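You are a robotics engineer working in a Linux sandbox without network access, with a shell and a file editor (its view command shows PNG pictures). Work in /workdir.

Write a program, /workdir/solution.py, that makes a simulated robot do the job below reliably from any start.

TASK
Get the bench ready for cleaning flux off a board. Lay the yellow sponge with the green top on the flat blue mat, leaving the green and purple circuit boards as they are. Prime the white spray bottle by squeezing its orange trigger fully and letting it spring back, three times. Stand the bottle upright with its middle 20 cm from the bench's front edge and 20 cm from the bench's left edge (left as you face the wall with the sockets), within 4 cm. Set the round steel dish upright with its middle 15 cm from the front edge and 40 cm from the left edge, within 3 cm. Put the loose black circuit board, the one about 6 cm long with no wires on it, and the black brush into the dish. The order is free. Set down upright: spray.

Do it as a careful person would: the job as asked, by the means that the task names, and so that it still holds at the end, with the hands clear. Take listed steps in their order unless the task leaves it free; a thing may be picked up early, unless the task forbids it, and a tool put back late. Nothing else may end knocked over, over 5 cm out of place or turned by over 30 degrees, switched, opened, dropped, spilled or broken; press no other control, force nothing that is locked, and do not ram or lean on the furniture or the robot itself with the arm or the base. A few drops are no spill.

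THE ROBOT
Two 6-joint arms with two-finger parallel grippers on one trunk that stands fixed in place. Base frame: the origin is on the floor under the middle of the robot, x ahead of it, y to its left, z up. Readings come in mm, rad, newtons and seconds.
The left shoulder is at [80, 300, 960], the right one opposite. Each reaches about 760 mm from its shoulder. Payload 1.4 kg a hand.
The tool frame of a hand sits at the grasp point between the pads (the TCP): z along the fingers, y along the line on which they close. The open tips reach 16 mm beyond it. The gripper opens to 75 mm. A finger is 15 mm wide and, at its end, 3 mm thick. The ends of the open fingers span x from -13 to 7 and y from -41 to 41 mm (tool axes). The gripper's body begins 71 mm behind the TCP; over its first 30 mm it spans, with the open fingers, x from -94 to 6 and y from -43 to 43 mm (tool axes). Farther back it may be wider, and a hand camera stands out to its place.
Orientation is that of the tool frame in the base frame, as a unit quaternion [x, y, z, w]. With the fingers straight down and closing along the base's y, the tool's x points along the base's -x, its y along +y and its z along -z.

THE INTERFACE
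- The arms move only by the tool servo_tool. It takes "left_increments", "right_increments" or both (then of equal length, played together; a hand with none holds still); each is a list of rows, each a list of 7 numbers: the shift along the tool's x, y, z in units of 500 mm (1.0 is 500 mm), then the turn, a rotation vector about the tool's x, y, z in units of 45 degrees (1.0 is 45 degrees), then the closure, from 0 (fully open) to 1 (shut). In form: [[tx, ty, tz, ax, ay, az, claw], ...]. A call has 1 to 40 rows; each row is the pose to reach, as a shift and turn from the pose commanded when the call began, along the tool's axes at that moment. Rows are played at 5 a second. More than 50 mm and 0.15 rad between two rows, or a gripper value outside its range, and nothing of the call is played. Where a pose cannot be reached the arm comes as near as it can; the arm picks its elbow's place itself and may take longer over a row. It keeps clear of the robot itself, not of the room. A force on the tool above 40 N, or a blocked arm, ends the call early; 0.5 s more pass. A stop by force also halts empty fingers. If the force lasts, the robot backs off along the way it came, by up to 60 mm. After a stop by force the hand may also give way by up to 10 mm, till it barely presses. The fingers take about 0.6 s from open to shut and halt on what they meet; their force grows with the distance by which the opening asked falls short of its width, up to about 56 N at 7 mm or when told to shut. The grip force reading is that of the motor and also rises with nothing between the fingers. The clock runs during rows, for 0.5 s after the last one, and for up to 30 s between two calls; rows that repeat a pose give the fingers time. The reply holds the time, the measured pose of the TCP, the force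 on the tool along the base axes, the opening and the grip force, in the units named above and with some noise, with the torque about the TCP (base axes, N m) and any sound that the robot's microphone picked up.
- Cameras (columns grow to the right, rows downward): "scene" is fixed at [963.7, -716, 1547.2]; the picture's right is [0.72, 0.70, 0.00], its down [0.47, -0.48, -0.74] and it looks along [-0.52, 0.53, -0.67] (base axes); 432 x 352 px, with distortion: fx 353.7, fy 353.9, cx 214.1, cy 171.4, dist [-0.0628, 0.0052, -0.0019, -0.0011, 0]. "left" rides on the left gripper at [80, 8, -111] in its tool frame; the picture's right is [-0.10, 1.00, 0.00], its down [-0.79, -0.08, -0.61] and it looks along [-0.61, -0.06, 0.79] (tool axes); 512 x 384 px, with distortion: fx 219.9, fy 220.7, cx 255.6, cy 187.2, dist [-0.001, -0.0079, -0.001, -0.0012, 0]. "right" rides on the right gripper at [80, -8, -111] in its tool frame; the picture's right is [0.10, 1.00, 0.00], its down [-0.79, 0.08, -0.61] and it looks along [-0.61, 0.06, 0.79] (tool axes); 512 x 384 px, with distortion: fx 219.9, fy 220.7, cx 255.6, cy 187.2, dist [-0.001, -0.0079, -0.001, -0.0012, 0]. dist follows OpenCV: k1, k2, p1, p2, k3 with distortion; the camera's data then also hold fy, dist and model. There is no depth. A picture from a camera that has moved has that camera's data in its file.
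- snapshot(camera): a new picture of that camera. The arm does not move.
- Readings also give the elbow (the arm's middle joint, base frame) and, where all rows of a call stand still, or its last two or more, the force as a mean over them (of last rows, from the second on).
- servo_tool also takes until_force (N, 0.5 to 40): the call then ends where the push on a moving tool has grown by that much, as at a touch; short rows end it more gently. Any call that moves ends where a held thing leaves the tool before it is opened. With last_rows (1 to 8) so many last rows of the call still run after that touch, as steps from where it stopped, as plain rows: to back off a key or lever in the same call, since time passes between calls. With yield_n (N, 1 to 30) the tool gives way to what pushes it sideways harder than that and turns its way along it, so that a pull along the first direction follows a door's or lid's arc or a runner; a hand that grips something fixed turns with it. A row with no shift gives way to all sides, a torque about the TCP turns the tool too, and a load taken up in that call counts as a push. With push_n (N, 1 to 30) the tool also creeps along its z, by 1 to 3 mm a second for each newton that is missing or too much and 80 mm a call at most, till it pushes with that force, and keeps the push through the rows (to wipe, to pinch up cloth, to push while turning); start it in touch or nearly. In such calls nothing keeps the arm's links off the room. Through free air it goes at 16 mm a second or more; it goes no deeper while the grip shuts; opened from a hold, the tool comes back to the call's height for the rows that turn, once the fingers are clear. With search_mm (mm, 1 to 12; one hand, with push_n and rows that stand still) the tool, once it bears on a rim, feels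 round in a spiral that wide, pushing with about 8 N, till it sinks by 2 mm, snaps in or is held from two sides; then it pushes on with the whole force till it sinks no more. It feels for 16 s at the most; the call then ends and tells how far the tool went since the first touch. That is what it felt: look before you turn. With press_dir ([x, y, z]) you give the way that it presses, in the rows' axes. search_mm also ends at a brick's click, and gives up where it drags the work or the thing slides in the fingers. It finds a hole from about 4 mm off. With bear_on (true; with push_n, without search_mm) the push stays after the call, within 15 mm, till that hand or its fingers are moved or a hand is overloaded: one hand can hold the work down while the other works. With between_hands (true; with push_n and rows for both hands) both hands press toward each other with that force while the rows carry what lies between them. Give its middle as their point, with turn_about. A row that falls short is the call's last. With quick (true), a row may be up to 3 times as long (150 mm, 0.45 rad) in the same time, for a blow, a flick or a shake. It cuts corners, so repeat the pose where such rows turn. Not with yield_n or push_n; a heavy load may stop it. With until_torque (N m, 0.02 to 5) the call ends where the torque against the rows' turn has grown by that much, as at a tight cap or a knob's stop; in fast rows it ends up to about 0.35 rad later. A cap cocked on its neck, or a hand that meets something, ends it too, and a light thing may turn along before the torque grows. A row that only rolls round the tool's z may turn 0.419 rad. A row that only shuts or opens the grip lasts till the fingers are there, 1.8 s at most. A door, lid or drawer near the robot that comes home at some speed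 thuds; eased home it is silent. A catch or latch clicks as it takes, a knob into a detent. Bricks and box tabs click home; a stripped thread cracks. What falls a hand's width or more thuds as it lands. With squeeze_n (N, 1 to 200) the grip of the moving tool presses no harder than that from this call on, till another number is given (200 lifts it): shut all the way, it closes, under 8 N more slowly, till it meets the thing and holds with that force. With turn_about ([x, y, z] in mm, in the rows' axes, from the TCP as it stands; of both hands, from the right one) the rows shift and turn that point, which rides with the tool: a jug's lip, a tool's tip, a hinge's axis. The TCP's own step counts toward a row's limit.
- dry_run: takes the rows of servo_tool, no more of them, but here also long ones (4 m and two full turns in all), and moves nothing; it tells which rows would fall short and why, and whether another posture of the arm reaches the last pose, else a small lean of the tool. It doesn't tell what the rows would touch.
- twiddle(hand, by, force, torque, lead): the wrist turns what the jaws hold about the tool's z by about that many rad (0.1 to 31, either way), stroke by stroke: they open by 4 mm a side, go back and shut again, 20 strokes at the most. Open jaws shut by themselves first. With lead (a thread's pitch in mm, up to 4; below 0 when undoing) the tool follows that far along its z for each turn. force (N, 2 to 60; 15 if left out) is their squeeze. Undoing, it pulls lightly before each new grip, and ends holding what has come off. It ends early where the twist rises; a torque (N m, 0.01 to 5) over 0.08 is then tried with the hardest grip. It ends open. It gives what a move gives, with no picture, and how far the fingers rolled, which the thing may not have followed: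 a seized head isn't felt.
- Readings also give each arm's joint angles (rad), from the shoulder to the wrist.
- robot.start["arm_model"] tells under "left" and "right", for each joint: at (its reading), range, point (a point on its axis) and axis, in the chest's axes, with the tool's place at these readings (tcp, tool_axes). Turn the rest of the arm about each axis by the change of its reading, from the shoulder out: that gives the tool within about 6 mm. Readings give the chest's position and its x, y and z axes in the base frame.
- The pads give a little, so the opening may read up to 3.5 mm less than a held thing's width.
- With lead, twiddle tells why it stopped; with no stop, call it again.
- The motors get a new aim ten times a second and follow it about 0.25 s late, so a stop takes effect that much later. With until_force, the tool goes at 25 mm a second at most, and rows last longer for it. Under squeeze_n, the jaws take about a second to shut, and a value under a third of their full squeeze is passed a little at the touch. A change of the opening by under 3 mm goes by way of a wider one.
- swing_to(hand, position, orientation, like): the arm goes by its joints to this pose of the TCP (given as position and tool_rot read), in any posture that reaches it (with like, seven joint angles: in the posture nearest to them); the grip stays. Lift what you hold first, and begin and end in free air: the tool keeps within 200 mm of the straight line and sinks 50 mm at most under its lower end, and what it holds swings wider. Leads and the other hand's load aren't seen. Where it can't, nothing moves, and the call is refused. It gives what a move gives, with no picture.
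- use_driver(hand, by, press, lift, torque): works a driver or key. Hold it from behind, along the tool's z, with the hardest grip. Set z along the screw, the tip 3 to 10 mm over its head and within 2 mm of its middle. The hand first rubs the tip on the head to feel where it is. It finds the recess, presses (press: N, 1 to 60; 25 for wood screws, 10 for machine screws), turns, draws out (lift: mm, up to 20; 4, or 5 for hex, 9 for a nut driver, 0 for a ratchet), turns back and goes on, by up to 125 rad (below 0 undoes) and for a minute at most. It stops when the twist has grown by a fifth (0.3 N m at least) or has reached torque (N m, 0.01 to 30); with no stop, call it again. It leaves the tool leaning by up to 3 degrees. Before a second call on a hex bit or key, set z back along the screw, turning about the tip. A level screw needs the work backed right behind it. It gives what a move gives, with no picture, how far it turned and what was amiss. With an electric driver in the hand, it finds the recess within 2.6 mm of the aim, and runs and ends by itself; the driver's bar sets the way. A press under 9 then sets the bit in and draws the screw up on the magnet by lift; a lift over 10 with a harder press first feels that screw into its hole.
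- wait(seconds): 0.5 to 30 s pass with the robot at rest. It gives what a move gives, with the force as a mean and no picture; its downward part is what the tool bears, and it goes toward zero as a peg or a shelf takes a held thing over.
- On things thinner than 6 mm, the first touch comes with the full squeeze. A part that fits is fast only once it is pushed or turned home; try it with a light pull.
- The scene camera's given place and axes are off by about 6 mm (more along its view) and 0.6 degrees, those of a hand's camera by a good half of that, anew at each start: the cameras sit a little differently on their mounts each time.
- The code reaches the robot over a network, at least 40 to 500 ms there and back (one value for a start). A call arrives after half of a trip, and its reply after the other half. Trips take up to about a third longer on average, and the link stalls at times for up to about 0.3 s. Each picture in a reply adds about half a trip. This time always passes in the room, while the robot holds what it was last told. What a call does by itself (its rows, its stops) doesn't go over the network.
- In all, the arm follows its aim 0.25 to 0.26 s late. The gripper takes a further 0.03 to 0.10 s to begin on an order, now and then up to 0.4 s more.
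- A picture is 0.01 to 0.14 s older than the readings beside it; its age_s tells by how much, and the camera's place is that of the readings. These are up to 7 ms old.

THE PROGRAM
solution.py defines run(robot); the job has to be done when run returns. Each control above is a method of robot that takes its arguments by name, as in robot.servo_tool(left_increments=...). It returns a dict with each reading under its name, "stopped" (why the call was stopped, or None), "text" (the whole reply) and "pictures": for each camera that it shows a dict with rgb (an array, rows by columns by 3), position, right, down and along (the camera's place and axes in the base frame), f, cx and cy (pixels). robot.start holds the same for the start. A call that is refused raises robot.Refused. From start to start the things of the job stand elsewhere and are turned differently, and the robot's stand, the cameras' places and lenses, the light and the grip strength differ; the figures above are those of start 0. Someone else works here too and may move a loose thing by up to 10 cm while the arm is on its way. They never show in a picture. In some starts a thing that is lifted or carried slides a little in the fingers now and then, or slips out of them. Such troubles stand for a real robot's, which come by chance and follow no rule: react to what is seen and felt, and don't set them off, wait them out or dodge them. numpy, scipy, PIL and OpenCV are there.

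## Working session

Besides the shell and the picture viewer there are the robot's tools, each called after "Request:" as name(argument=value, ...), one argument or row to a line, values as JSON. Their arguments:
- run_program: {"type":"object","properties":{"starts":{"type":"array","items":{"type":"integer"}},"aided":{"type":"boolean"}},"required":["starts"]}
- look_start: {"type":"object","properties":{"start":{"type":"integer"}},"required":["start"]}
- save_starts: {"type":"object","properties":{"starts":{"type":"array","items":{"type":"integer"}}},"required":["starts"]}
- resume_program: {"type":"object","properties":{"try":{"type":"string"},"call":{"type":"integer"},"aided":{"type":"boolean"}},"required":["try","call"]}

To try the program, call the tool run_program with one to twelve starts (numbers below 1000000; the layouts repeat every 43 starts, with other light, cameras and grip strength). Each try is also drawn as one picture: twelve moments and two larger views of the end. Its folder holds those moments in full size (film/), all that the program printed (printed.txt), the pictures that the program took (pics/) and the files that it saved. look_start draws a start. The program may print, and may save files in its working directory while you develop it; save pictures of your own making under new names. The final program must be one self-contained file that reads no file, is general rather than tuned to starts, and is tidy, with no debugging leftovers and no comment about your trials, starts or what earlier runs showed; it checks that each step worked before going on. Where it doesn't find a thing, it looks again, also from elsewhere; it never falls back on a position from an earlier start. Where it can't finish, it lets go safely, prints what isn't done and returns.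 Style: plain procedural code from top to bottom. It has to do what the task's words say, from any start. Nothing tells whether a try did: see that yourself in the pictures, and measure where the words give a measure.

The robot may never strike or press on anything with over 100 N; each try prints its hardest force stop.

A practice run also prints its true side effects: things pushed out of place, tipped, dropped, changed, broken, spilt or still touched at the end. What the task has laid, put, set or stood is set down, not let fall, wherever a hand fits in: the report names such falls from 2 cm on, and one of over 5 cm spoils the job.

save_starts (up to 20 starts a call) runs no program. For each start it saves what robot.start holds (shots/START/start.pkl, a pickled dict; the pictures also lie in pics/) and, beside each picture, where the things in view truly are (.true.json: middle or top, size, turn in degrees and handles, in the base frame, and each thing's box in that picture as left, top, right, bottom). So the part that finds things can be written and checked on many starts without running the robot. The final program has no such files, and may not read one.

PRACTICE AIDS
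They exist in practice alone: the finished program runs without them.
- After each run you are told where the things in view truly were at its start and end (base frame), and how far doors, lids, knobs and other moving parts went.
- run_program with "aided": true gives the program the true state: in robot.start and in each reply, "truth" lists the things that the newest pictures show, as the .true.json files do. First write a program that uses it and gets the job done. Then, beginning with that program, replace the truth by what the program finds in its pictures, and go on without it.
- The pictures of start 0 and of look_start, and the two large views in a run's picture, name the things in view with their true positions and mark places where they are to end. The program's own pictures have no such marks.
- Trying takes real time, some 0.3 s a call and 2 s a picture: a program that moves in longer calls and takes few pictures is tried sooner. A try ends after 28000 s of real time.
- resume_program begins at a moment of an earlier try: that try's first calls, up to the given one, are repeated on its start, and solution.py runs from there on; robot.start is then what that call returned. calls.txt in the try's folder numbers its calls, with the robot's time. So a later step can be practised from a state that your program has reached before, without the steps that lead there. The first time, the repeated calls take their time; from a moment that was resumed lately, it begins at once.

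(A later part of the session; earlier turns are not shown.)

```bash
cd /workdir; cat src/50_things* src/60_view*
```

```text
# ---------------------------------------------------------------- finding things


def prism(outline, width):
    """A convex part from its side outline (along, height) and its width."""
    return np.array([(x, side * width / 2, BENCH + z) for x, z in outline for side in (-1, 1)], float)


def block(x0, x1, width, z0, z1):
    return prism([(x0, z0), (x1, z0), (x1, z1), (x0, z1)], width)


def drum(radius, z0, z1):
    return np.vstack([radius * heading(np.arange(12) * np.pi / 6) + (BENCH + z) * UP for z in (z0, z1)])


# Each thing as convex parts, with whether each shows the thing's colour (0.5: it may); then its length, width and height from above.
MODELS = {
    "bottle": ([(drum(16, 163, 183), 1), (drum(10.5, 183, 196), 1), (block(45, 58, 16, 209, 225), 1),
                (prism([(33, 202), (40, 203), (47, 178), (40, 177)], 13), 1), (prism([(40, 177), (47, 178), (45, 157), (39, 157)], 13), 1),
                (prism([(-33, 212), (-26, 222), (5, 224), (5, 196), (-18, 194)], 22), 0), (prism([(5, 224), (44, 226), (44, 208), (5, 196)], 22), 0),
                (prism([(-38, 184), (-33, 212), (-18, 194)], 20), 0), (drum(13, 138, 163), 0)], 36, 36, 173),
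    "sponge": ([(block(-47, 47, 54, 25, 32), 1), (block(-42, 42, 64, 25, 32), 1)], 94, 64, 30),
    "board": ([(block(-26, 26, 28, 8.5, 11), 1), (block(-26, 26, 28, -4, 8), 0.5)], 52, 29, 9),
    "brush": ([(prism([(-68, 0), (-68, 5), (66, 21), (67, 16)], 10), 1), (prism([(37, 0), (68, 2), (66, 21), (35, 17)], 11), 1)], 136, 14, 10),
    "green": ([(block(-35, 35, 46, 4, 7), 1)], 70, 46, 6),
    "purple": ([(block(-22, 22, 32, 4, 6), 1)], 44, 32, 6)}
SURE = {"bottle": 0.62, "sponge": 0.8, "board": 0.6, "brush": 0.62, "green": 0.7, "purple": 0.6, "dish": 0.4}
RIM, RIM_TOP, FLOOR, FLOOR_TOP = 74.3, BENCH + 42, 65.5, BENCH + 10
HULLS = {"bottle": [drum(42, 0, 95), np.vstack([drum(42, 80, 95), drum(17, 140, 195)]), block(-40, 60, 24, 182, 226)], "dish": [drum(77, 0, 43)],
         "sponge": [block(-48, 48, 66, 0, 34)], "brush": [block(-70, 70, 14, 0, 20)], "board": [block(-27, 27, 30, 0, 13)],
         "green": [block(-37, 37, 50, 4, 8)], "purple": [block(-24, 24, 36, 4, 7)]}
# What may hide a thing, or be taken for it.
HIDDEN_BY = {"bottle": [], "purple": ["bottle"], "green": ["bottle"], "sponge": ["bottle", "green"], "dish": ["bottle"],
             "brush": ["bottle", "sponge", "dish"], "board": ["bottle", "green", "purple", "sponge", "dish", "brush"]}


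def ramp(values, low, high):
    return np.clip((values - low) / (high - low), 0, 1)


def colours_of(name, view):
    """How much each pixel shows the colour of a thing, from 0 to 1; for a hand's camera, as it may look in various lights."""
    rgb, close = view["rgb"], view["name"] != "scene"
    hue, saturation, value = hue_of(rgb)
    pale = rgb[(saturation < 0.35) & (value > 60) & (value < 240)]
    hue, saturation, value = hue_of(rgb * (pale.mean() / pale.mean(0)) if len(pale) > 500 else rgb)
    if name in IN_DISH:
        size = 2 * int(view["K"][0, 0] * (35 / 160 if close else 35 / 800)) + 1
        around = cv2.morphologyEx(cv2.blur(value, (3, 3)), cv2.MORPH_CLOSE, np.ones((size, size), np.uint8))
        levels = [(0.25, 0.18), (0.35, 0.26), (0.5, 0.38), (0.66, 0.52)] if close else [(0.55, 0.33)]
        return [ramp(value / (around + 1), *level) * ramp(saturation * value, 45, 25) for level in levels]
    middle, spread, least = {"bottle": (31, 13, 0.4), "sponge": (130, 35, 0.15), "green": (135, 35, 0.15), "purple": (270, 35, 0.15)}[name]
    plain = ramp(np.abs(hue - middle), spread + 6, spread) * ramp(saturation, least, 1.7 * least) * ramp(value, 10, 22)
    if name == "bottle" and close:
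        glaring = ramp(rgb[..., 0], 235, 248) * ramp(np.abs(hue - 42), 28, 22) * ramp(saturation, 0.15, 0.3)
        return [plain, np.maximum(plain, glaring)]
    return [plain]


def filled(image, size):
    """The image with its gaps up to this size closed."""
    padded = np.pad(image.astype(np.float32), size)
    return cv2.morphologyEx(padded, cv2.MORPH_CLOSE, cv2.getStructuringElement(cv2.MORPH_ELLIPSE, (size, size)))[size:-size, size:-size]


def speckled(view, pose):
    """How much a board's top shows bright parts among dark ones, from 0 to 1."""
    x, y = grid(np.linspace(-21, 21, 29), np.linspace(-9, 9, 13))
    gray = np.log(sample(view["rgb"], project(view, placed(np.c_[x, y, 0 * x + BENCH + 11], pose))).mean(-1) + 10)
    return ramp(np.percentile(gray, 90) - np.percentile(gray, 15), 0.2, 0.7)


def placed(points, pose, lift=0.0):
    return points @ turn(2, pose[2]).T + [pose[0], pose[1], lift]


def without(view, names):
    """The view with these things marked as hiding what lies behind them."""
    covered = view["covered"].astype(np.uint8)
    for name in names:
        for hull in HULLS[name] if name in S["things"] else []:
            pixels = project(view, placed(hull, S["things"][name], IN_DISH[name] if in_dish(name) else 0.0))
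            if np.abs(pixels).max() < 3000:
                cv2.fillConvexPoly(covered, cv2.convexHull(np.round(pixels).astype(np.int32)), 1)
    return dict(view, covered=covered > 0)


def matcher(name, view, colour, near):
    """A function that tells how well the thing covers its colour in the picture (0 to 1), at a pose close to this one.

    A fourth number in the pose lifts the thing.
    """
    parts = MODELS[name][0]
    lift = MAT_TOP - BENCH if name in ("sponge", "board", "brush") and on_mat(near) else 0.0
    around = placed(np.vstack([part for part, _ in parts]), near, lift)
    around = project(view, np.vstack([around + 16 * way for way in heading(np.arange(8) * np.pi / 4)]
                                     + [placed(drum(60, 157, 225), near)] * (name == "bottle")))
    corner, step = around.min(0), np.sqrt(np.prod(np.ptp(around, axis=0))) / 130 + 1e-3
    columns, rows = np.clip(np.ptp(around, axis=0) / step, 8, 500).astype(int)
    pixels = corner + step * np.stack(np.meshgrid(np.arange(columns), np.arange(rows)), -1)
    window = cv2.fillConvexPoly(np.zeros((rows, columns), np.uint8), cv2.convexHull(((around - corner) / step).astype(np.int32)), 1)
    seen = window * in_sight(view, pixels)
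    shown = sample(colour, pixels) * seen
    if name == "board":
        shown = filled(shown, 31) * seen
    blur = max(0.7 / step, 1.0)

    def match(pose):
        canvas = np.zeros((rows, columns), np.uint8)
        solids = [(placed(part, pose, lift + pose[3:].sum()), shade) for part, shade in parts]
        for points, shade in sorted(solids, key=lambda solid: -np.linalg.norm(solid[0].mean(0) - view["place"])):
            hull = cv2.convexHull(np.round(16 * (project(view, points) - corner) / step).clip(-30000, 30000).astype(np.int32))
            cv2.fillConvexPoly(canvas, hull, int(2 * shade), cv2.LINE_8, 4)
        drawn = cv2.GaussianBlur((canvas == 2).astype(np.float32), (0, 0), blur)
        whole, drawn, counted = (drawn ** 2).sum(), drawn * seen * (canvas != 1), shown * (canvas != 1)
        return 2 * (drawn * counted).sum() / (max((drawn ** 2).sum(), 0.7 * whole) + (counted ** 2).sum() + 1)

    return match


def rim_matcher(view):
    """As matcher, for the dish: how sharply its rim and the edge of its floor stand out."""
    gray = cv2.GaussianBlur(np.log(view["rgb"].mean(2) + 15), (0, 0), 0.7)
    slope = np.stack([cv2.Sobel(gray, cv2.CV_32F, 1, 0) / 8, cv2.Sobel(gray, cv2.CV_32F, 0, 1) / 8])
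    slope /= np.hypot(*slope) + 0.04
    turned = [cv2.GaussianBlur(image, (0, 0), 0.7) for image in (slope[0] ** 2 - slope[1] ** 2, 2 * slope[0] * slope[1])]
    ring = heading(np.arange(60) * np.pi / 30)

    def match(pose):
        total = 0.0
        for radius, z, weight in ((RIM, RIM_TOP, 0.65), (FLOOR, FLOOR_TOP, 0.35)):
            pixels = project(view, pose[..., None, :] * [1, 1, 0] + radius * ring + z * UP)
            tangent = np.roll(pixels, 1, -2) - np.roll(pixels, -1, -2)
            angle = 2 * np.arctan2(tangent[..., 1], tangent[..., 0])
            seen = in_sight(view, pixels)
            across = -np.cos(angle) * sample(turned[0], pixels) - np.sin(angle) * sample(turned[1], pixels)
            total += weight * (np.sign(across) * np.sqrt(np.abs(across)) * seen).sum(-1) / np.maximum(seen.sum(-1), 40)
        return total

    return match


def polish(match, pose, reach):
    """The pose near this one that matches best, and its match."""
    simplex = np.vstack([pose, pose + reach * np.diag([1, 1, 0.03, 1][:len(pose)])])
    options = {"initial_simplex": simplex, "xatol": 0.1, "fatol": 1e-3, "maxfev": 40 * len(pose)}
    best = minimize(lambda x: -match(x), pose, method="Nelder-Mead", options=options)
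    return best.x, -best.fun


def on_mat(pose, margin=0.0):
    return "mat" in S and (np.abs((pose[:2] - S["mat"][:2]) @ turn(2, S["mat"][2])[:2, :2]) < MAT_SIZE / 2 - margin).all()


def work_area(places):
    """Which places lie on the free part of the bench."""
    if "bench" not in S:
        return np.ones(places.shape[:-1], bool)
    back, left = np.moveaxis((places[..., :2] - S["bench"][:2]) @ turn(2, S["bench"][2])[:2, :2], -1, 0)
    return (back > 10) & (back < 430) & ((left < -12) | (not S["calibrated"]))


def peaks(score, count, apart):
    found = []
    for _ in range(count):
        row, column = np.unravel_index(score.argmax(), score.shape)
        found.append((row, column))
        score = score.copy()
        score[max(row - apart, 0):row + apart, max(column - apart, 0):column + apart] = -1
    return found


def guesses(name, view, colour, low, high):
    """Rough poses at which a patch of the thing's colour and size lies."""
    _, length, width, height = MODELS[name]
    flat, seen, places = top_view(dict(view, rgb=colour), BENCH + height, np.subtract(low, 90), np.add(high, 90), 3.0)
    flat = filled(flat * seen, 9 if name == "board" else 1)
    offsets = np.stack(np.meshgrid(*[np.arange(-81, 82, 3.0)] * 2, indexing="ij"), -1)
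    yaws = np.arange(1 if name == "bottle" else 18) * np.pi / 18
    scores = []
    for yaw in yaws:
        out = (np.abs(offsets @ turn(2, yaw)[:2, :2]) - [length / 2, width / 2]).max(-1)
        inner, outer = (out < 0).astype(np.float32), (out < 12).astype(np.float32)
        scores.append(2 * cv2.filter2D(flat, -1, inner) / (inner.sum() + cv2.filter2D(flat, -1, outer)))
    best = np.max(scores, 0) * work_area(places) * ((places[..., :2] >= low) & (places[..., :2] <= high)).all(-1)
    return [np.r_[places[at][:2], yaws[np.argmax(scores, 0)[at]]] for at in peaks(best, 6, 10) if best[at] > max(0.25, 0.7 * best.max())]


def prepared(name, view):
    """Pairs of the view without what hides the thing or looks like it, and the thing's colour in it."""
    covered = view["covered"]
    if name in IN_DISH and view["name"] != "scene":  # the bench's rim is as dark as they are
        pixels = np.stack(np.meshgrid(*[np.arange(size) for size in covered.shape[::-1]]), -1)
        covered = covered | ((on_level(view, pixels, BENCH)[:, :2] - S["bench"][:2]) @ heading(S["bench"][2])[:2] < 5).reshape(covered.shape)
    return [(without(dict(view, covered=covered & (colour < 0.5 if name == "bottle" else True)), HIDDEN_BY[name]), colour)
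            for colour in colours_of(name, view)]


def locate(name, view, near=None, within=130.0):
    """The poses (x, y, yaw) at which one picture shows a thing, each with how well it matches, the best first."""
    low, high = ((250, -750), (850, 600)) if near is None else (near[:2] - within, near[:2] + within)
    found = []
    if name == "dish":
        match = rim_matcher(without(view, HIDDEN_BY[name]))
        poses = np.stack(np.meshgrid(np.arange(low[0], high[0], 3.0), np.arange(low[1], high[1], 3.0), [0.0], indexing="ij"), -1)[:, :, 0]
        score = np.array([match(row) for row in poses]) * work_area(poses)
        found = [polish(match, poses[at], 2.0) for at in peaks(score, 4, 3)]
    for view, colour in prepared(name, view) if name != "dish" else []:
        for guess in guesses(name, view, colour, low, high) + [near] * (near is not None and name in MOVABLE):
            match = matcher(name, view, colour, guess)
            turns = {"bottle": np.arange(8) * np.pi / 4, "brush": [0, np.pi]}.get(name, [0])
            tries = sorted([guess + [0, 0, angle] for angle in turns], key=match)[-3:]
            pose = max([polish(match, pose, 6.0) for pose in tries], key=lambda entry: entry[1])[0]
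            pose, score = polish(matcher(name, view, colour, pose), pose, 2.0)
            found.append((pose, score * (speckled(view, pose) if name == "board" else 1.0)))
    return sorted([entry for entry in found if entry[1] > SURE[name]], key=lambda entry: -entry[1])


def fit_bottle(views, pose, across):
    """The bottle's pose from several views at once, and its match in the last, which alone sets its place across the hand."""
    start = np.r_[pose, 0]
    matches = [max([matcher("bottle", *pair, pose) for pair in prepared("bottle", view)], key=lambda match: polish(match, start, 6.0)[1])
               for view in views]

    def together(x):
        return np.mean([match(x) for match in matches]) - np.sum(((x - start) / [70, 70, 3, 50]) ** 2)

    fitted = polish(together, polish(together, start, 6.0)[0], 3.0)[0]
    best = max([fitted + step * np.r_[across, 0] for step in np.arange(-12, 12.1, 0.5)], key=matches[-1])
    return best[:3], matches[-1](best)


def refit_bottle(view, pose):
    """The bottle's pose from one view between the fingers, and its match."""
    start, fits = np.r_[pose, 0], []
    for pair in prepared("bottle", view):
        match = matcher("bottle", *pair, pose)
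        fits.append(polish(lambda x: match(x) - np.sum(((x - start) / [70, 70, 3, 15]) ** 2), start, 5.0))
    fitted, score = max(fits, key=lambda fit: fit[1])
    return fitted[:3], score


def locate_in_dish(name, view):
    """The best pose for the board (a patch of fine detail) or the brush (a dark bar) in the dish, and its match."""
    middle = S["things"]["dish"][:2]
    rgb, seen, _ = top_view(view, BENCH + IN_DISH[name] + 9, middle - 90, middle + 90, 1.0)
    gray = np.log(rgb.mean(2) + 10).astype(np.float32)
    x, y, yaw = grid(np.arange(-48, 49, 3.0), np.arange(-48, 49, 3.0), np.arange(36) * np.pi / 36)
    poses = np.c_[x, y, yaw][np.hypot(x, y) < (48 if name == "board" else 25)]

    def under(image, along, across):
        points = np.c_[along, across] @ np.swapaxes(turn(2, poses[:, 2])[:, :2, :2], 1, 2) + poses[:, None, :2] + 90
        return sample(image * seen, points[..., ::-1])

    if name == "board":
        detail = ramp(np.sqrt(np.abs(cv2.cornerMinEigenVal(gray, 5))), 0.015, 0.05)
        score = under(detail, *grid(np.linspace(-24, 24, 9), np.linspace(-13, 13, 6))).mean(1)
    else:
        along = np.linspace(-48, 48, 25)
        one, bar, other = [under(gray, along, 0 * along + across) for across in (-10, 0, 10)]
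        score = (ramp(np.minimum(one, other) - bar, 0.08, 0.3) * (bar > 0)).mean(1) - np.hypot(*poses.T[:2]) / 500
    return poses[score.argmax()] + np.r_[middle, 0], score.max()
# ---------------------------------------------------------------- looking from close by


def viewpoints(name, spot, rather):
    """Hands and joint angles from which a hand's camera sees a thing at this spot well, the best first."""
    found = []
    for hand in SIDE:
        place, axes = S["mount"][hand]
        sight = axes @ [0, -0.42, 1] / np.hypot(0.42, 1)
        distances = [270, 310] if name in ("dish", "brush") else [200, 230, 270, 320]
        swing, tilt, distance = grid(np.arange(-1.2, 1.3, 0.2), np.arange(-0.2, 1.2, 0.1), distances)
        azimuth = np.arctan2(*(spot - foot(hand))[1::-1]) + swing
        R = aim(azimuth, tilt)
        eye = spot - distance[:, None] * (R @ sight)
        q, room = solve(hand, eye - R @ place, R)
        cost = 0.3 * np.abs(swing) + distance / 200 + np.abs(tilt - (0.8 if name == "bottle" else 0.0)) - (hand == rather)
        if name == "bottle" and name in S["things"]:
            cost += 0.7 * np.abs(np.cos(azimuth - S["things"][name][2]))
        usable = (room > 10) & ~cramped(q) & (clearance(hand, q) > (60 if name == "bottle" else 35))
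        found += [(cost[k], hand, q[k]) for k in np.flatnonzero(usable) if name == "bottle" or not hidden(eye[k], spot[None])]
    return [entry[1:] for entry in sorted(found, key=lambda entry: entry[0])]


def close_views(name, spot, count, rather=None):
    """Pictures of a spot, taken one after the other from places well apart."""
    choices = viewpoints(name, np.r_[spot[:2], BENCH + (185 if name == "bottle" else 15)], rather)
    for _ in range(count):
        if not choices:
            break
        hand, q = choices[0]
        choices = [(other, angles) for other, angles in choices if other != hand or np.abs(angles - q).max() > 0.6]
        if park(other_hand(hand)) and travel(hand, q):
            yield look(hand)


def other_hand(hand):
    return "left" if hand == "right" else "right"


def apart(a, b, period=2 * np.pi):
    """How far two poses are from each other; a turn counts by how far it moves a point 40 mm from the middle."""
    return np.hypot(np.linalg.norm((a - b)[:2]), 40 * wrap(a[2] - b[2], period))


def note(name, pose):
    """Notes where a thing is now. What lies in the dish goes with it."""
    for other in contents() if name == "dish" else []:
        S["things"][other] = S["things"][other] + (pose - S["things"][name]) * [1, 1, 0]
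    S["things"][name] = pose
    S["seen close"].discard(name)


def keep(name, pose, view):
    """Notes a sighting. One from afar does not replace one from close by that it bears out."""
    S["seen"].add(name)
    before = S["things"].get(name)
    if view["name"] == "scene" and name in S["seen close"] and np.linalg.norm((pose - before)[:2]) < 12:
        return
    if before is not None and name != "bottle":  # the others are handled the same both ways round
        pose = np.r_[pose[:2], before[2] + (name != "dish") * wrap(pose[2] - before[2], np.pi)]
    note(name, pose)
    if view["name"] != "scene":
        S["seen close"].add(name)


def spot_in(name, view, anywhere=False, within=130.0):
    """Looks for a thing in a picture, first where it was last seen. Tells whether it is there."""
    if name in MOVABLE:
        areas = [(S["things"][name], within)] if name in S["things"] else []
        areas += [(None, 0)] * anywhere
    else:
        areas = [(S["mat"], 110)]
    empty = [pose for other, pose in S["empty"] if other == name and view["name"] == "scene"]
    for near, reach in areas:
        found = locate(name, view, near, reach)
        if name in S["seen close"] and name in MOVABLE and name != "bottle":  # a shadow may match as well as the thing itself
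            found.sort(key=lambda entry: 0.012 * min(apart(entry[0], S["things"][name], np.pi), 15) - entry[1])
        for pose, _ in found:
            if all(np.linalg.norm((pose - other)[:2]) > 15 for other in empty):
                keep(name, pose, view)
                return True
    return False


def confirm(name):
    """Looks with the hands' cameras where a thing was last seen. If it is not there, the scene camera is not believed there again."""
    pose = S["things"][name]
    if any(spot_in(name, view) for view in close_views(name, pose, 3)):
        return True
    S["empty"].append((name, pose))
    S["seen"].discard(name)
    return False


def search(name):
    """Looks for a thing with the hands' cameras: where it was last seen, then all along the bench. Tells whether it is found."""
    spots = [(S["things"][name], 2)] if name in S["things"] else []
    if name in MOVABLE:
        spots += [(on_bench(back, right), 1) for back in (130, 300) for right in range(100, 1000, 200)]
    else:
        spots += [(S["mat"], 2)]
    return any(spot_in(name, view, True) for spot, count in spots for view in close_views(name, spot, count))


def look_into_dish():
    """Looks in the dish for the brush and the board, unless they have been seen elsewhere."""
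    for view in close_views("dish", S["things"]["dish"], 3):
        spot_in("dish", view, within=36)
        for name in [name for name in ("brush", "board") if name not in S["seen"]]:
            pose, score = locate_in_dish(name, view)
            report("in dish", name, score)  # debug
            if score > 0.65:
                keep(name, pose, view)
        if S["seen"] >= set(IN_DISH):
            break
```

```bash
cd /workdir; cat src/70_plan*
```

```text
# ---------------------------------------------------------------- planning

PINCH, TIP = np.array([2.0, 0.0, 10.0]), np.array([6.7, 0.0, 16.0])
TILTS = [0.0, 0.2, 0.4, 0.55, 0.7, 0.8, 0.87]
HANG = {"bottle": 13.0, "dish": 10.0}  # how much lower a heavy thing may hang than the readings tell


def grip_table(spots, heights, R, width, opening, cost, skew=0.0):
    """Grips that pinch at these spots, with the fingertips this high above the bench."""
    p = spots - R @ PINCH
    p[:, 2] = BENCH + heights - (R @ TIP)[:, 2]
    return [dict(zip(("p", "R", "width", "opening", "cost", "skew"), values))
            for values in zip(p, R, *[np.broadcast_to(column, len(p)) for column in (width, opening, cost, skew)])]


def grips(name):
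    """The ways to hold a thing, in its own frame. A skew grip turns the thing by that much as the fingers shut."""
    if name == "sponge":
        azimuth, tilt, back = grid([0, np.pi], TILTS, [0, 12, 24])
        return grip_table(-back[:, None] * heading(azimuth), 13, aim(azimuth, tilt), 64, OPEN, tilt + (back / 18) ** 2)
    if name == "board":
        side, tilt, back, skew = grid(range(4), TILTS, [-2, 6, 14], [0, -0.2, 0.2, -0.4, 0.4])
        across = side % 2 == 0
        cost = tilt + np.where(across, (back / 12) ** 2, 0.5 + (back / 5) ** 2) + 3 * np.abs(skew) * np.where(across, 1, 2)
        return grip_table(-back[:, None] * heading(side * np.pi / 2), 2.5, aim(side * np.pi / 2, tilt), np.where(across, 29, 52),
                          np.where(across, 52 + 30 * np.abs(skew), OPEN), cost, skew)
    if name == "brush":
        azimuth, tilt, along, skew = grid([0, np.pi], TILTS, [0, -18, 18], [0, -0.25, 0.25, -0.5, 0.5])
        return grip_table(along[:, None] * heading(0 * along), 2.5, aim(azimuth, tilt), 9, 40 + 30 * np.abs(skew),
                          tilt + np.abs(along) / 25 + 3 * np.abs(skew), skew)
    if name == "dish":
        angle, side, tilt = grid(np.arange(24) * np.pi / 12, [-1, 1], TILTS[:5])
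        R = turn(2, angle) @ turn(1, 0.3) @ aim(side * np.pi / 2, tilt)
        return grip_table(69.5 * heading(angle), 20, R, 3, 36, tilt)
    azimuth, tilt, skew = grid([0, np.pi], [0.6, 0.8, 1.0, 1.2, 1.4], [0, -0.22, 0.22, -0.45, 0.45])
    blind = (azimuth == 0) * np.maximum(1 - tilt, 0)  # from high up behind it, the head hides its orange parts
    head = [dict(p=(BENCH + 208) * UP, R=aim(a, t), width=22, opening=OPEN, cost=1.5 * (t - 0.6) + 2.5 * abs(k) + 4 * b, skew=k)
            for a, t, k, b in zip(azimuth, tilt, skew, blind) if abs(k) < 0.3 or a == 0 or t < 0.9]
    side, lean, tilt = grid([-1, 1], [-0.15, 0, 0.15], [1.35, 1.5])
    return head + [dict(p=(BENCH + 156) * UP - 7 * R[:, 2], R=R, width=31, opening=47, cost=2.8 + abs(k), skew=0)
                   for R, k in zip(aim(side * (np.pi / 2 - lean), tilt), lean)]


def trigger_grips():
    """The ways to have one finger before the trigger and the other behind the neck, under the head's tail."""
    side, tilt = grid([-1, 1], [1.35, 1.5])
    return [dict(p=[14, 0, BENCH + 149] + 2 * R[:, 2], R=R, width=62, opening=OPEN, cost=3 * (1.5 - t), skew=0)
            for R, t in zip(aim(side * np.pi / 2, tilt), tilt)]


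def hand_at(grip, poses, lift=0.0):
    """Where the hand is when it holds a thing at these poses."""
    R = turn(2, poses[..., 2])
    return R @ grip["p"] + poses * [1, 1, 0] + np.multiply.outer(lift, UP), R @ grip["R"]


def as_held(grip, pose):
    """The pose that a thing takes when the fingers shut on it."""
    spot = (grip["p"] + grip["R"] @ PINCH)[:2]
    return np.r_[pose[:2] + (turn(2, pose[2]) - turn(2, pose[2] + grip["skew"]))[:2, :2] @ spot, pose[2] + grip["skew"]]


def way_out(name, R):
    """From a grip to the free air next to it."""
    if name == "bottle":
        return -85 * R[..., 2]
    return 60 * UP - 25 * R[..., 2] * [1, 1, 0]


def reach_room(hand, name, grip, poses, lift, width):
    """Room to reach and clearance from other things for the hand at a thing and on its way in."""
    p, R = hand_at(grip, poses, lift)
    q, room = solve(hand, np.array([p + share * way_out(name, R) for share in (0, 0.4, 1)]), np.array([R] * 3))
    room = np.where(cramped(q), -1, room).min(0)
    return room, (clearance(hand, q, width, name).min(0) if np.any(room > 0) else room)


def footprint(name):
    """Points on the outline and the underside of a thing."""
    x, y = grid(*[np.arange(-78, 79, 3.0)] * 2)
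    points = np.c_[x, y, 0 * x + BENCH]
    depth = -np.min([outside(points, np.zeros(3), shape) for shape in SHAPES[name]], 0)
    return points[(depth >= 0) & (((depth < 3) & ((x + y) % 6 == 0)) | ((x % 18 == 0) & (y % 18 == 0)))]


def spread_out(name, poses, lift):
    """The footprint at each of these poses."""
    return footprint(name) @ np.swapaxes(turn(2, poses[..., 2]), -1, -2) + (poses * [1, 1, 0] + np.multiply.outer(lift, UP))[..., None, :]


def thing_gap(name, poses, lift):
    return gaps(spread_out(name, poses, lift), name, False).min(-1)


def goal_spot(name):
    return on_bench(*{"bottle": (200, 200), "dish": (150, 400)}[name])


def middle_ahead(name):
    """How far ahead of its pose a thing's middle will be in the end; each squeeze draws the bottle a little toward its trigger."""
    return (17.0 - 4 * S["squeezes"]) * (name == "bottle")


def goals(name):
    """Poses at which a thing may be set down for good, the height of the surface there and the cost of each."""
    if name == "sponge":
        u, v, yaw = grid(np.arange(-124, 125, 4.0), np.arange(-56, 57, 4.0), np.arange(18) * np.pi / 18)
        poses = placed(np.c_[u, v, 0 * u], S["mat"]) + np.outer(yaw + S["mat"][2], UP)
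        poses = poses[np.min([outside(poses, S["things"][board], SHAPES[board][0]) for board in ("green", "purple")], 0) > 36]
        x, y = grid(np.linspace(-44, 44, 9), np.linspace(-30, 30, 11))
        under = np.c_[x, y, 0 * x] @ np.swapaxes(turn(2, poses[:, 2]), 1, 2) + poses[:, None] * [1, 1, 0]
        share = ramp(outside(under, S["mat"], (0, *MAT_SIZE / 2, 0)), 3, -3).mean(1)
        poses, share = poses[share > 0.62], share[share > 0.62]
        gap = thing_gap(name, poses, 0.0)
        poses, cost = poses[gap > 4.5], (14 * (1 - share) + 0.3 * np.maximum(9 - gap, 0))[gap > 4.5]
        return np.vstack([poses, poses + np.pi * UP]), MAT_TOP - BENCH, np.r_[cost, cost]
    if name in IN_DISH:
        yaw, side = grid(np.arange(36) * np.pi / 18, [-1, 1] if name == "board" else [0])
        poses = S["things"]["dish"] * [1, 1, 0] + 31 * side[:, None] * heading(yaw + np.pi / 2) + np.outer(yaw, UP)
        other = "brush" if name == "board" else "board"
        if in_dish(other):
            gap = outside(spread_out(name, poses, 0.0), S["things"][other], SHAPES[other][0]).min(-1)
            return poses, IN_DISH[name], 0.3 * np.maximum(7 - gap, 0)
        toward = np.arctan2(*(S["things"]["dish"] - foot("right"))[1::-1])
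        return poses, IN_DISH[name], 1.5 * wrap(yaw - toward, np.pi) ** 2
    angle, off, yaw = grid(np.arange(6) * np.pi / 3, [0, 12], np.arange(24) * np.pi / 12)
    keep = (off > 0) | (angle == 0)
    poses = goal_spot(name) * [1, 1, 0] + off[:, None] * heading(angle) + np.outer(yaw, UP) - middle_ahead(name) * heading(yaw)
    poses, cost = poses[keep], off[keep] / 8
    if name == "bottle" and S["squeezes"] < 3:
        ease = np.max([np.minimum(*reach_room(hand, name, grip, poses, 0.0, OPEN)) for hand in SIDE for grip in trigger_grips()], 0)
        toward = np.arctan2(*(goal_spot(name) - foot("left"))[1::-1])
        cost += 5 * (ease < 12) + wrap(poses[:, 2] - toward - np.pi / 2, np.pi) ** 2 + 0.3 * (np.sin(poses[:, 2]) < 0)
        cost += 1.5 * (np.cos(poses[:, 2] - np.arctan2(*(goal_spot(name) - S["eye"])[1::-1])) > 0.88)
    cost += 0.3 * np.maximum(8 - outside(spread_out(name, poses, 0.0), S["mat"], (0, *MAT_SIZE / 2, 0)).min(-1), 0)
    free = thing_gap(name, poses, 0.0) > 8
    return poses[free], 0.0, cost[free]


def spare_spots(name):
    """Free places on the bench where a thing can wait, as goals gives them."""
    back, right, yaw = grid(np.arange(90, 300, 40), np.arange(70, 850, 45), np.arange(12) * np.pi / 6)
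    poses = np.array([on_bench(*spot) for spot in zip(back, right)]) * [1, 1, 0] + np.outer(yaw, UP)
    free = (thing_gap(name, poses, 0.0) > 35) & (outside(poses, S["mat"], (0, *MAT_SIZE / 2, 0)) > 75)
    for other in ("bottle", "dish"):
        free &= (other == name) | (np.linalg.norm((poses - goal_spot(other))[:, :2], axis=1) > 150)
    return poses[free], 0.0, np.linalg.norm((poses - S["things"][name])[free, :2], axis=1) / 200


def surface(name):
    """How high above the bench a thing lies."""
    return IN_DISH[name] if in_dish(name) else (MAT_TOP - BENCH) * on_mat(S["things"][name], -10)


def carry_path(hand, name, grip, start, goal):
    """Poses and heights along which a held thing goes to its goal, as low as the things on the way let it; or None."""
    best, hang = (np.inf, None), HANG.get(name, 0.0)
    lifts = np.array([20.0, 29, 38, 48, 58, 70]) + hang
    across = np.cross((goal - start) * [1, 1, 0], UP)
    across /= np.linalg.norm(across) + 1e-6
    short = wrap(goal[2] - start[2])
    for bow, twist in zip(*grid([0, -90, 90, -180, 180], [short, short - np.copysign(2 * np.pi, short)])):
        share = np.linspace(0, 1, int((np.linalg.norm((goal - start)[:2]) + 2 * abs(bow)) / 20 + abs(twist) / 0.08) + 3)[:, None]
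        poses = start + share * np.r_[(goal - start)[:2], twist] + bow * np.sin(np.pi * share) * across
        back = (poses[:, :2] - S["bench"][:2]) @ heading(S["bench"][2])[:2]
        left = (poses[:, :2] - S["bench"][:2]) @ heading(S["bench"][2] + np.pi / 2)[:2]
        if abs(bow) / 6 >= best[0] or back.min() < min(back[0], back[-1], 60) - 1 or left.max() > max(left[0], left[-1], -60) + 1:
            continue
        stack = np.broadcast_to(poses[:, None], (len(poses), len(lifts), 3))
        q, room = solve(hand, *hand_at(grip, stack, lifts))
        if room.max(1).min() < 0:
            continue
        gap = np.minimum(thing_gap(name, stack, lifts - hang), clearance(hand, q, grip["width"], name))
        need = np.minimum(12, np.minimum(gap[0].max() - 1 + 40 * share, gap[-1].max() - 1 + 40 * (1 - share)))
        if not (gap >= need).any(1).all():
            continue
        least = lifts[(gap >= need).argmax(1)]
        if name in IN_DISH and np.linalg.norm((goal - S["things"]["dish"])[:2]) < 58:
            least[-1] = max(least[-1], 58)
        steps = np.abs(np.subtract.outer(np.arange(len(poses)), np.arange(len(poses))))
        heights = (least - 12 * np.maximum(steps - 1, 0)).max(1)
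        q, room = solve(hand, *hand_at(grip, poses, heights))
        cost = heights.max() * (3 if hang else 0.5) + abs(bow) / 6
        if room.min() > 2 and np.abs(np.diff(q, axis=0)).max() < 0.4 and not cramped(q).any() and cost < best[0]:
            best = cost, (poses, heights)
    return best[1]


def strain(room, gap):
    """The cost of working close to the arm's limits or to other things."""
    return np.where((room > 3) & (gap > 1), np.maximum(15 - room, 0) / 8 + np.maximum(14 - gap, 0) / 6, np.inf)


def ease_at(hand, name, grip, poses, level, costs):
    """The cost of setting a thing down, or taking it up, at each of the poses; only the most promising are fully checked."""
    total = costs + strain(solve(hand, *hand_at(grip, poses, level))[1], 99)
    order = np.argsort(total)[:60]
    room, gap = reach_room(hand, name, grip, poses[order], level, min(grip["width"] + 12, OPEN))
    checked = np.full(len(poses), np.inf)
    checked[order] = total[order] + strain(room + 99 * (room > 3), gap + 8)
    return checked


def load_point(grip):
    """Where the weight of the held thing acts, in the tool frame."""
    return -(grip["p"] * [1, 1, 0]) @ grip["R"]


def droop(name, hand, grip, poses):
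    """The cost of bearing a thing at these poses where the arm gives so far under it that it may count as blocked."""
    worst = 0.0
    for q in solve(hand, *hand_at(grip, poses))[0] if name == "bottle" else []:
        R = chain(hand, np.array([q, q - GIVE * levers(hand, q, load_point(grip))]))[1]
        worst = max(worst, Rotation.from_matrix(R[0].T @ R[1]).magnitude())
    return 80 * max(worst - 0.155, 0)


def taking_cost(name, hand, grip):
    """The cost of bringing a hand to a grip on a thing where it lies. Grips like those that have failed cost more."""
    pose = as_held(grip, S["things"][name])
    p, R = hand_at(grip, pose)
    if solve(hand, p, R)[1] < 0:
        return np.inf
    cost = grip["cost"] + strain(*reach_room(hand, name, grip, pose, surface(name), grip["opening"]))
    cost += 0.8 * sum((name, hand) == miss[:2] and np.linalg.norm(miss[2] - grip["R"]) < 0.4 for miss in S["misses"])
    return cost + 9 * any(name == "dish" and outside(p, S["things"][other], SHAPES[other][0]) < 28 for other in contents())


def plan(name, targets):
    """The best hand, grip and goal for moving a thing to one of the targets; or None."""
    poses, level, costs = targets
    options = []
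    for hand in SIDE if len(poses) else []:
        for grip in grips(name):
            start, cost = as_held(grip, S["things"][name]), taking_cost(name, hand, grip)
            if np.isfinite(cost):
                total = cost + ease_at(hand, name, grip, poses, level, costs + 0.15 * np.abs(wrap(poses[:, 2] - start[2])))
                options += [(total[k] + droop(name, hand, grip, np.array([start, poses[k]])), hand, grip, start, poses[k])
                            for k in np.argsort(total)[:12:4] if np.isfinite(total[k])]
    for cost, hand, grip, start, goal in sorted(options, key=lambda option: option[0])[:40]:
        path = carry_path(hand, name, grip, start, goal)
        if path is not None:
            return {"name": name, "hand": hand, "grip": grip, "goal": goal, "level": level, "path": path, "cost": cost}
    return None


def out_of_the_way(other, move):
    """Targets for a thing at which it does not hinder a planned move."""
    p, R = hand_at(move["grip"], *move["path"])
    p, R = np.vstack([p, p + way_out(move["name"], R)]), np.vstack([R, R])
    p, R, arm = true_chain(move["hand"], solve(move["hand"], p, R)[0])
    balls = hand_balls(OPEN)
    swept = np.concatenate([p[:, None] + balls[:, :3] @ np.swapaxes(R, 1, 2), arm], 1)
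    radii = np.broadcast_to(np.r_[balls[:, 3], np.full(arm.shape[1], 42)], swept.shape[:2])
    low = swept[..., 2] - radii < BENCH + SHAPES[other][-1][4] + 25
    poses, level, costs = spare_spots(other)
    if other in HANG:
        final = goals(other)
        poses, costs = np.vstack([poses, final[0]]), np.r_[costs + 3, final[2]]
    gap = np.array([(outside(swept[low], pose, SHAPES[other][0]) - radii[low]).min(initial=99) for pose in poses])
    free = (gap > 15) & (np.linalg.norm((poses - S["things"][other])[:, :2], axis=1) > 30)
    return poses[free], level, (costs + np.maximum(35 - gap, 0) / 10)[free]


def next_move(name, loose):
    """The move that brings a thing to its goal; else one that takes a loose thing out of its way, or lays it down for a better grip."""
    targets = goals(name)
    loose = [other for other in loose if other != name and other in S["seen"] and not in_dish(other)
             and not (other == "dish" and name in IN_DISH)]
    if not len(targets[0]):
        for other in loose if name in HANG else []:
            if outside(spread_out(other, S["things"][other], 0.0), goal_spot(name), (0, 0, 0, 65 if name == "bottle" else 85)).min() < 0:
                return plan(other, spare_spots(other))
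        return None
    direct = plan(name, targets)
    endings = [(grip["cost"] + ease_at(hand, name, grip, *targets).min(), hand, grip) for hand in SIDE for grip in grips(name)
               if name == "sponge" or (direct is None and not grip["skew"])]
    endings = sorted([ending for ending in endings if np.isfinite(ending[0])], key=lambda ending: ending[0])
    enough = min([ending[0] - 4.2 for ending in endings] + [targets[2].min()]) + 6.5 if name == "sponge" else 7.0
    if direct and (direct["cost"] < enough or S["detours"].get(name, 0) > 2):
        return direct
    S["detours"][name] = S["detours"].get(name, 0) + 1
    for other in loose:
        pose = S["things"].pop(other)
        freed = plan(name, goals(name))
        S["things"][other] = pose
        move = freed and freed["cost"] < enough and plan(other, out_of_the_way(other, freed))
        if move:
            return move
    poses, level, costs = spare_spots(name)
    onward = [cost + ease_at(hand, name, grip, poses, level, costs) for cost, hand, grip in endings[:12] if cost < enough]
    return (onward and plan(name, (poses, level, np.min(onward, 0)))) or direct
```

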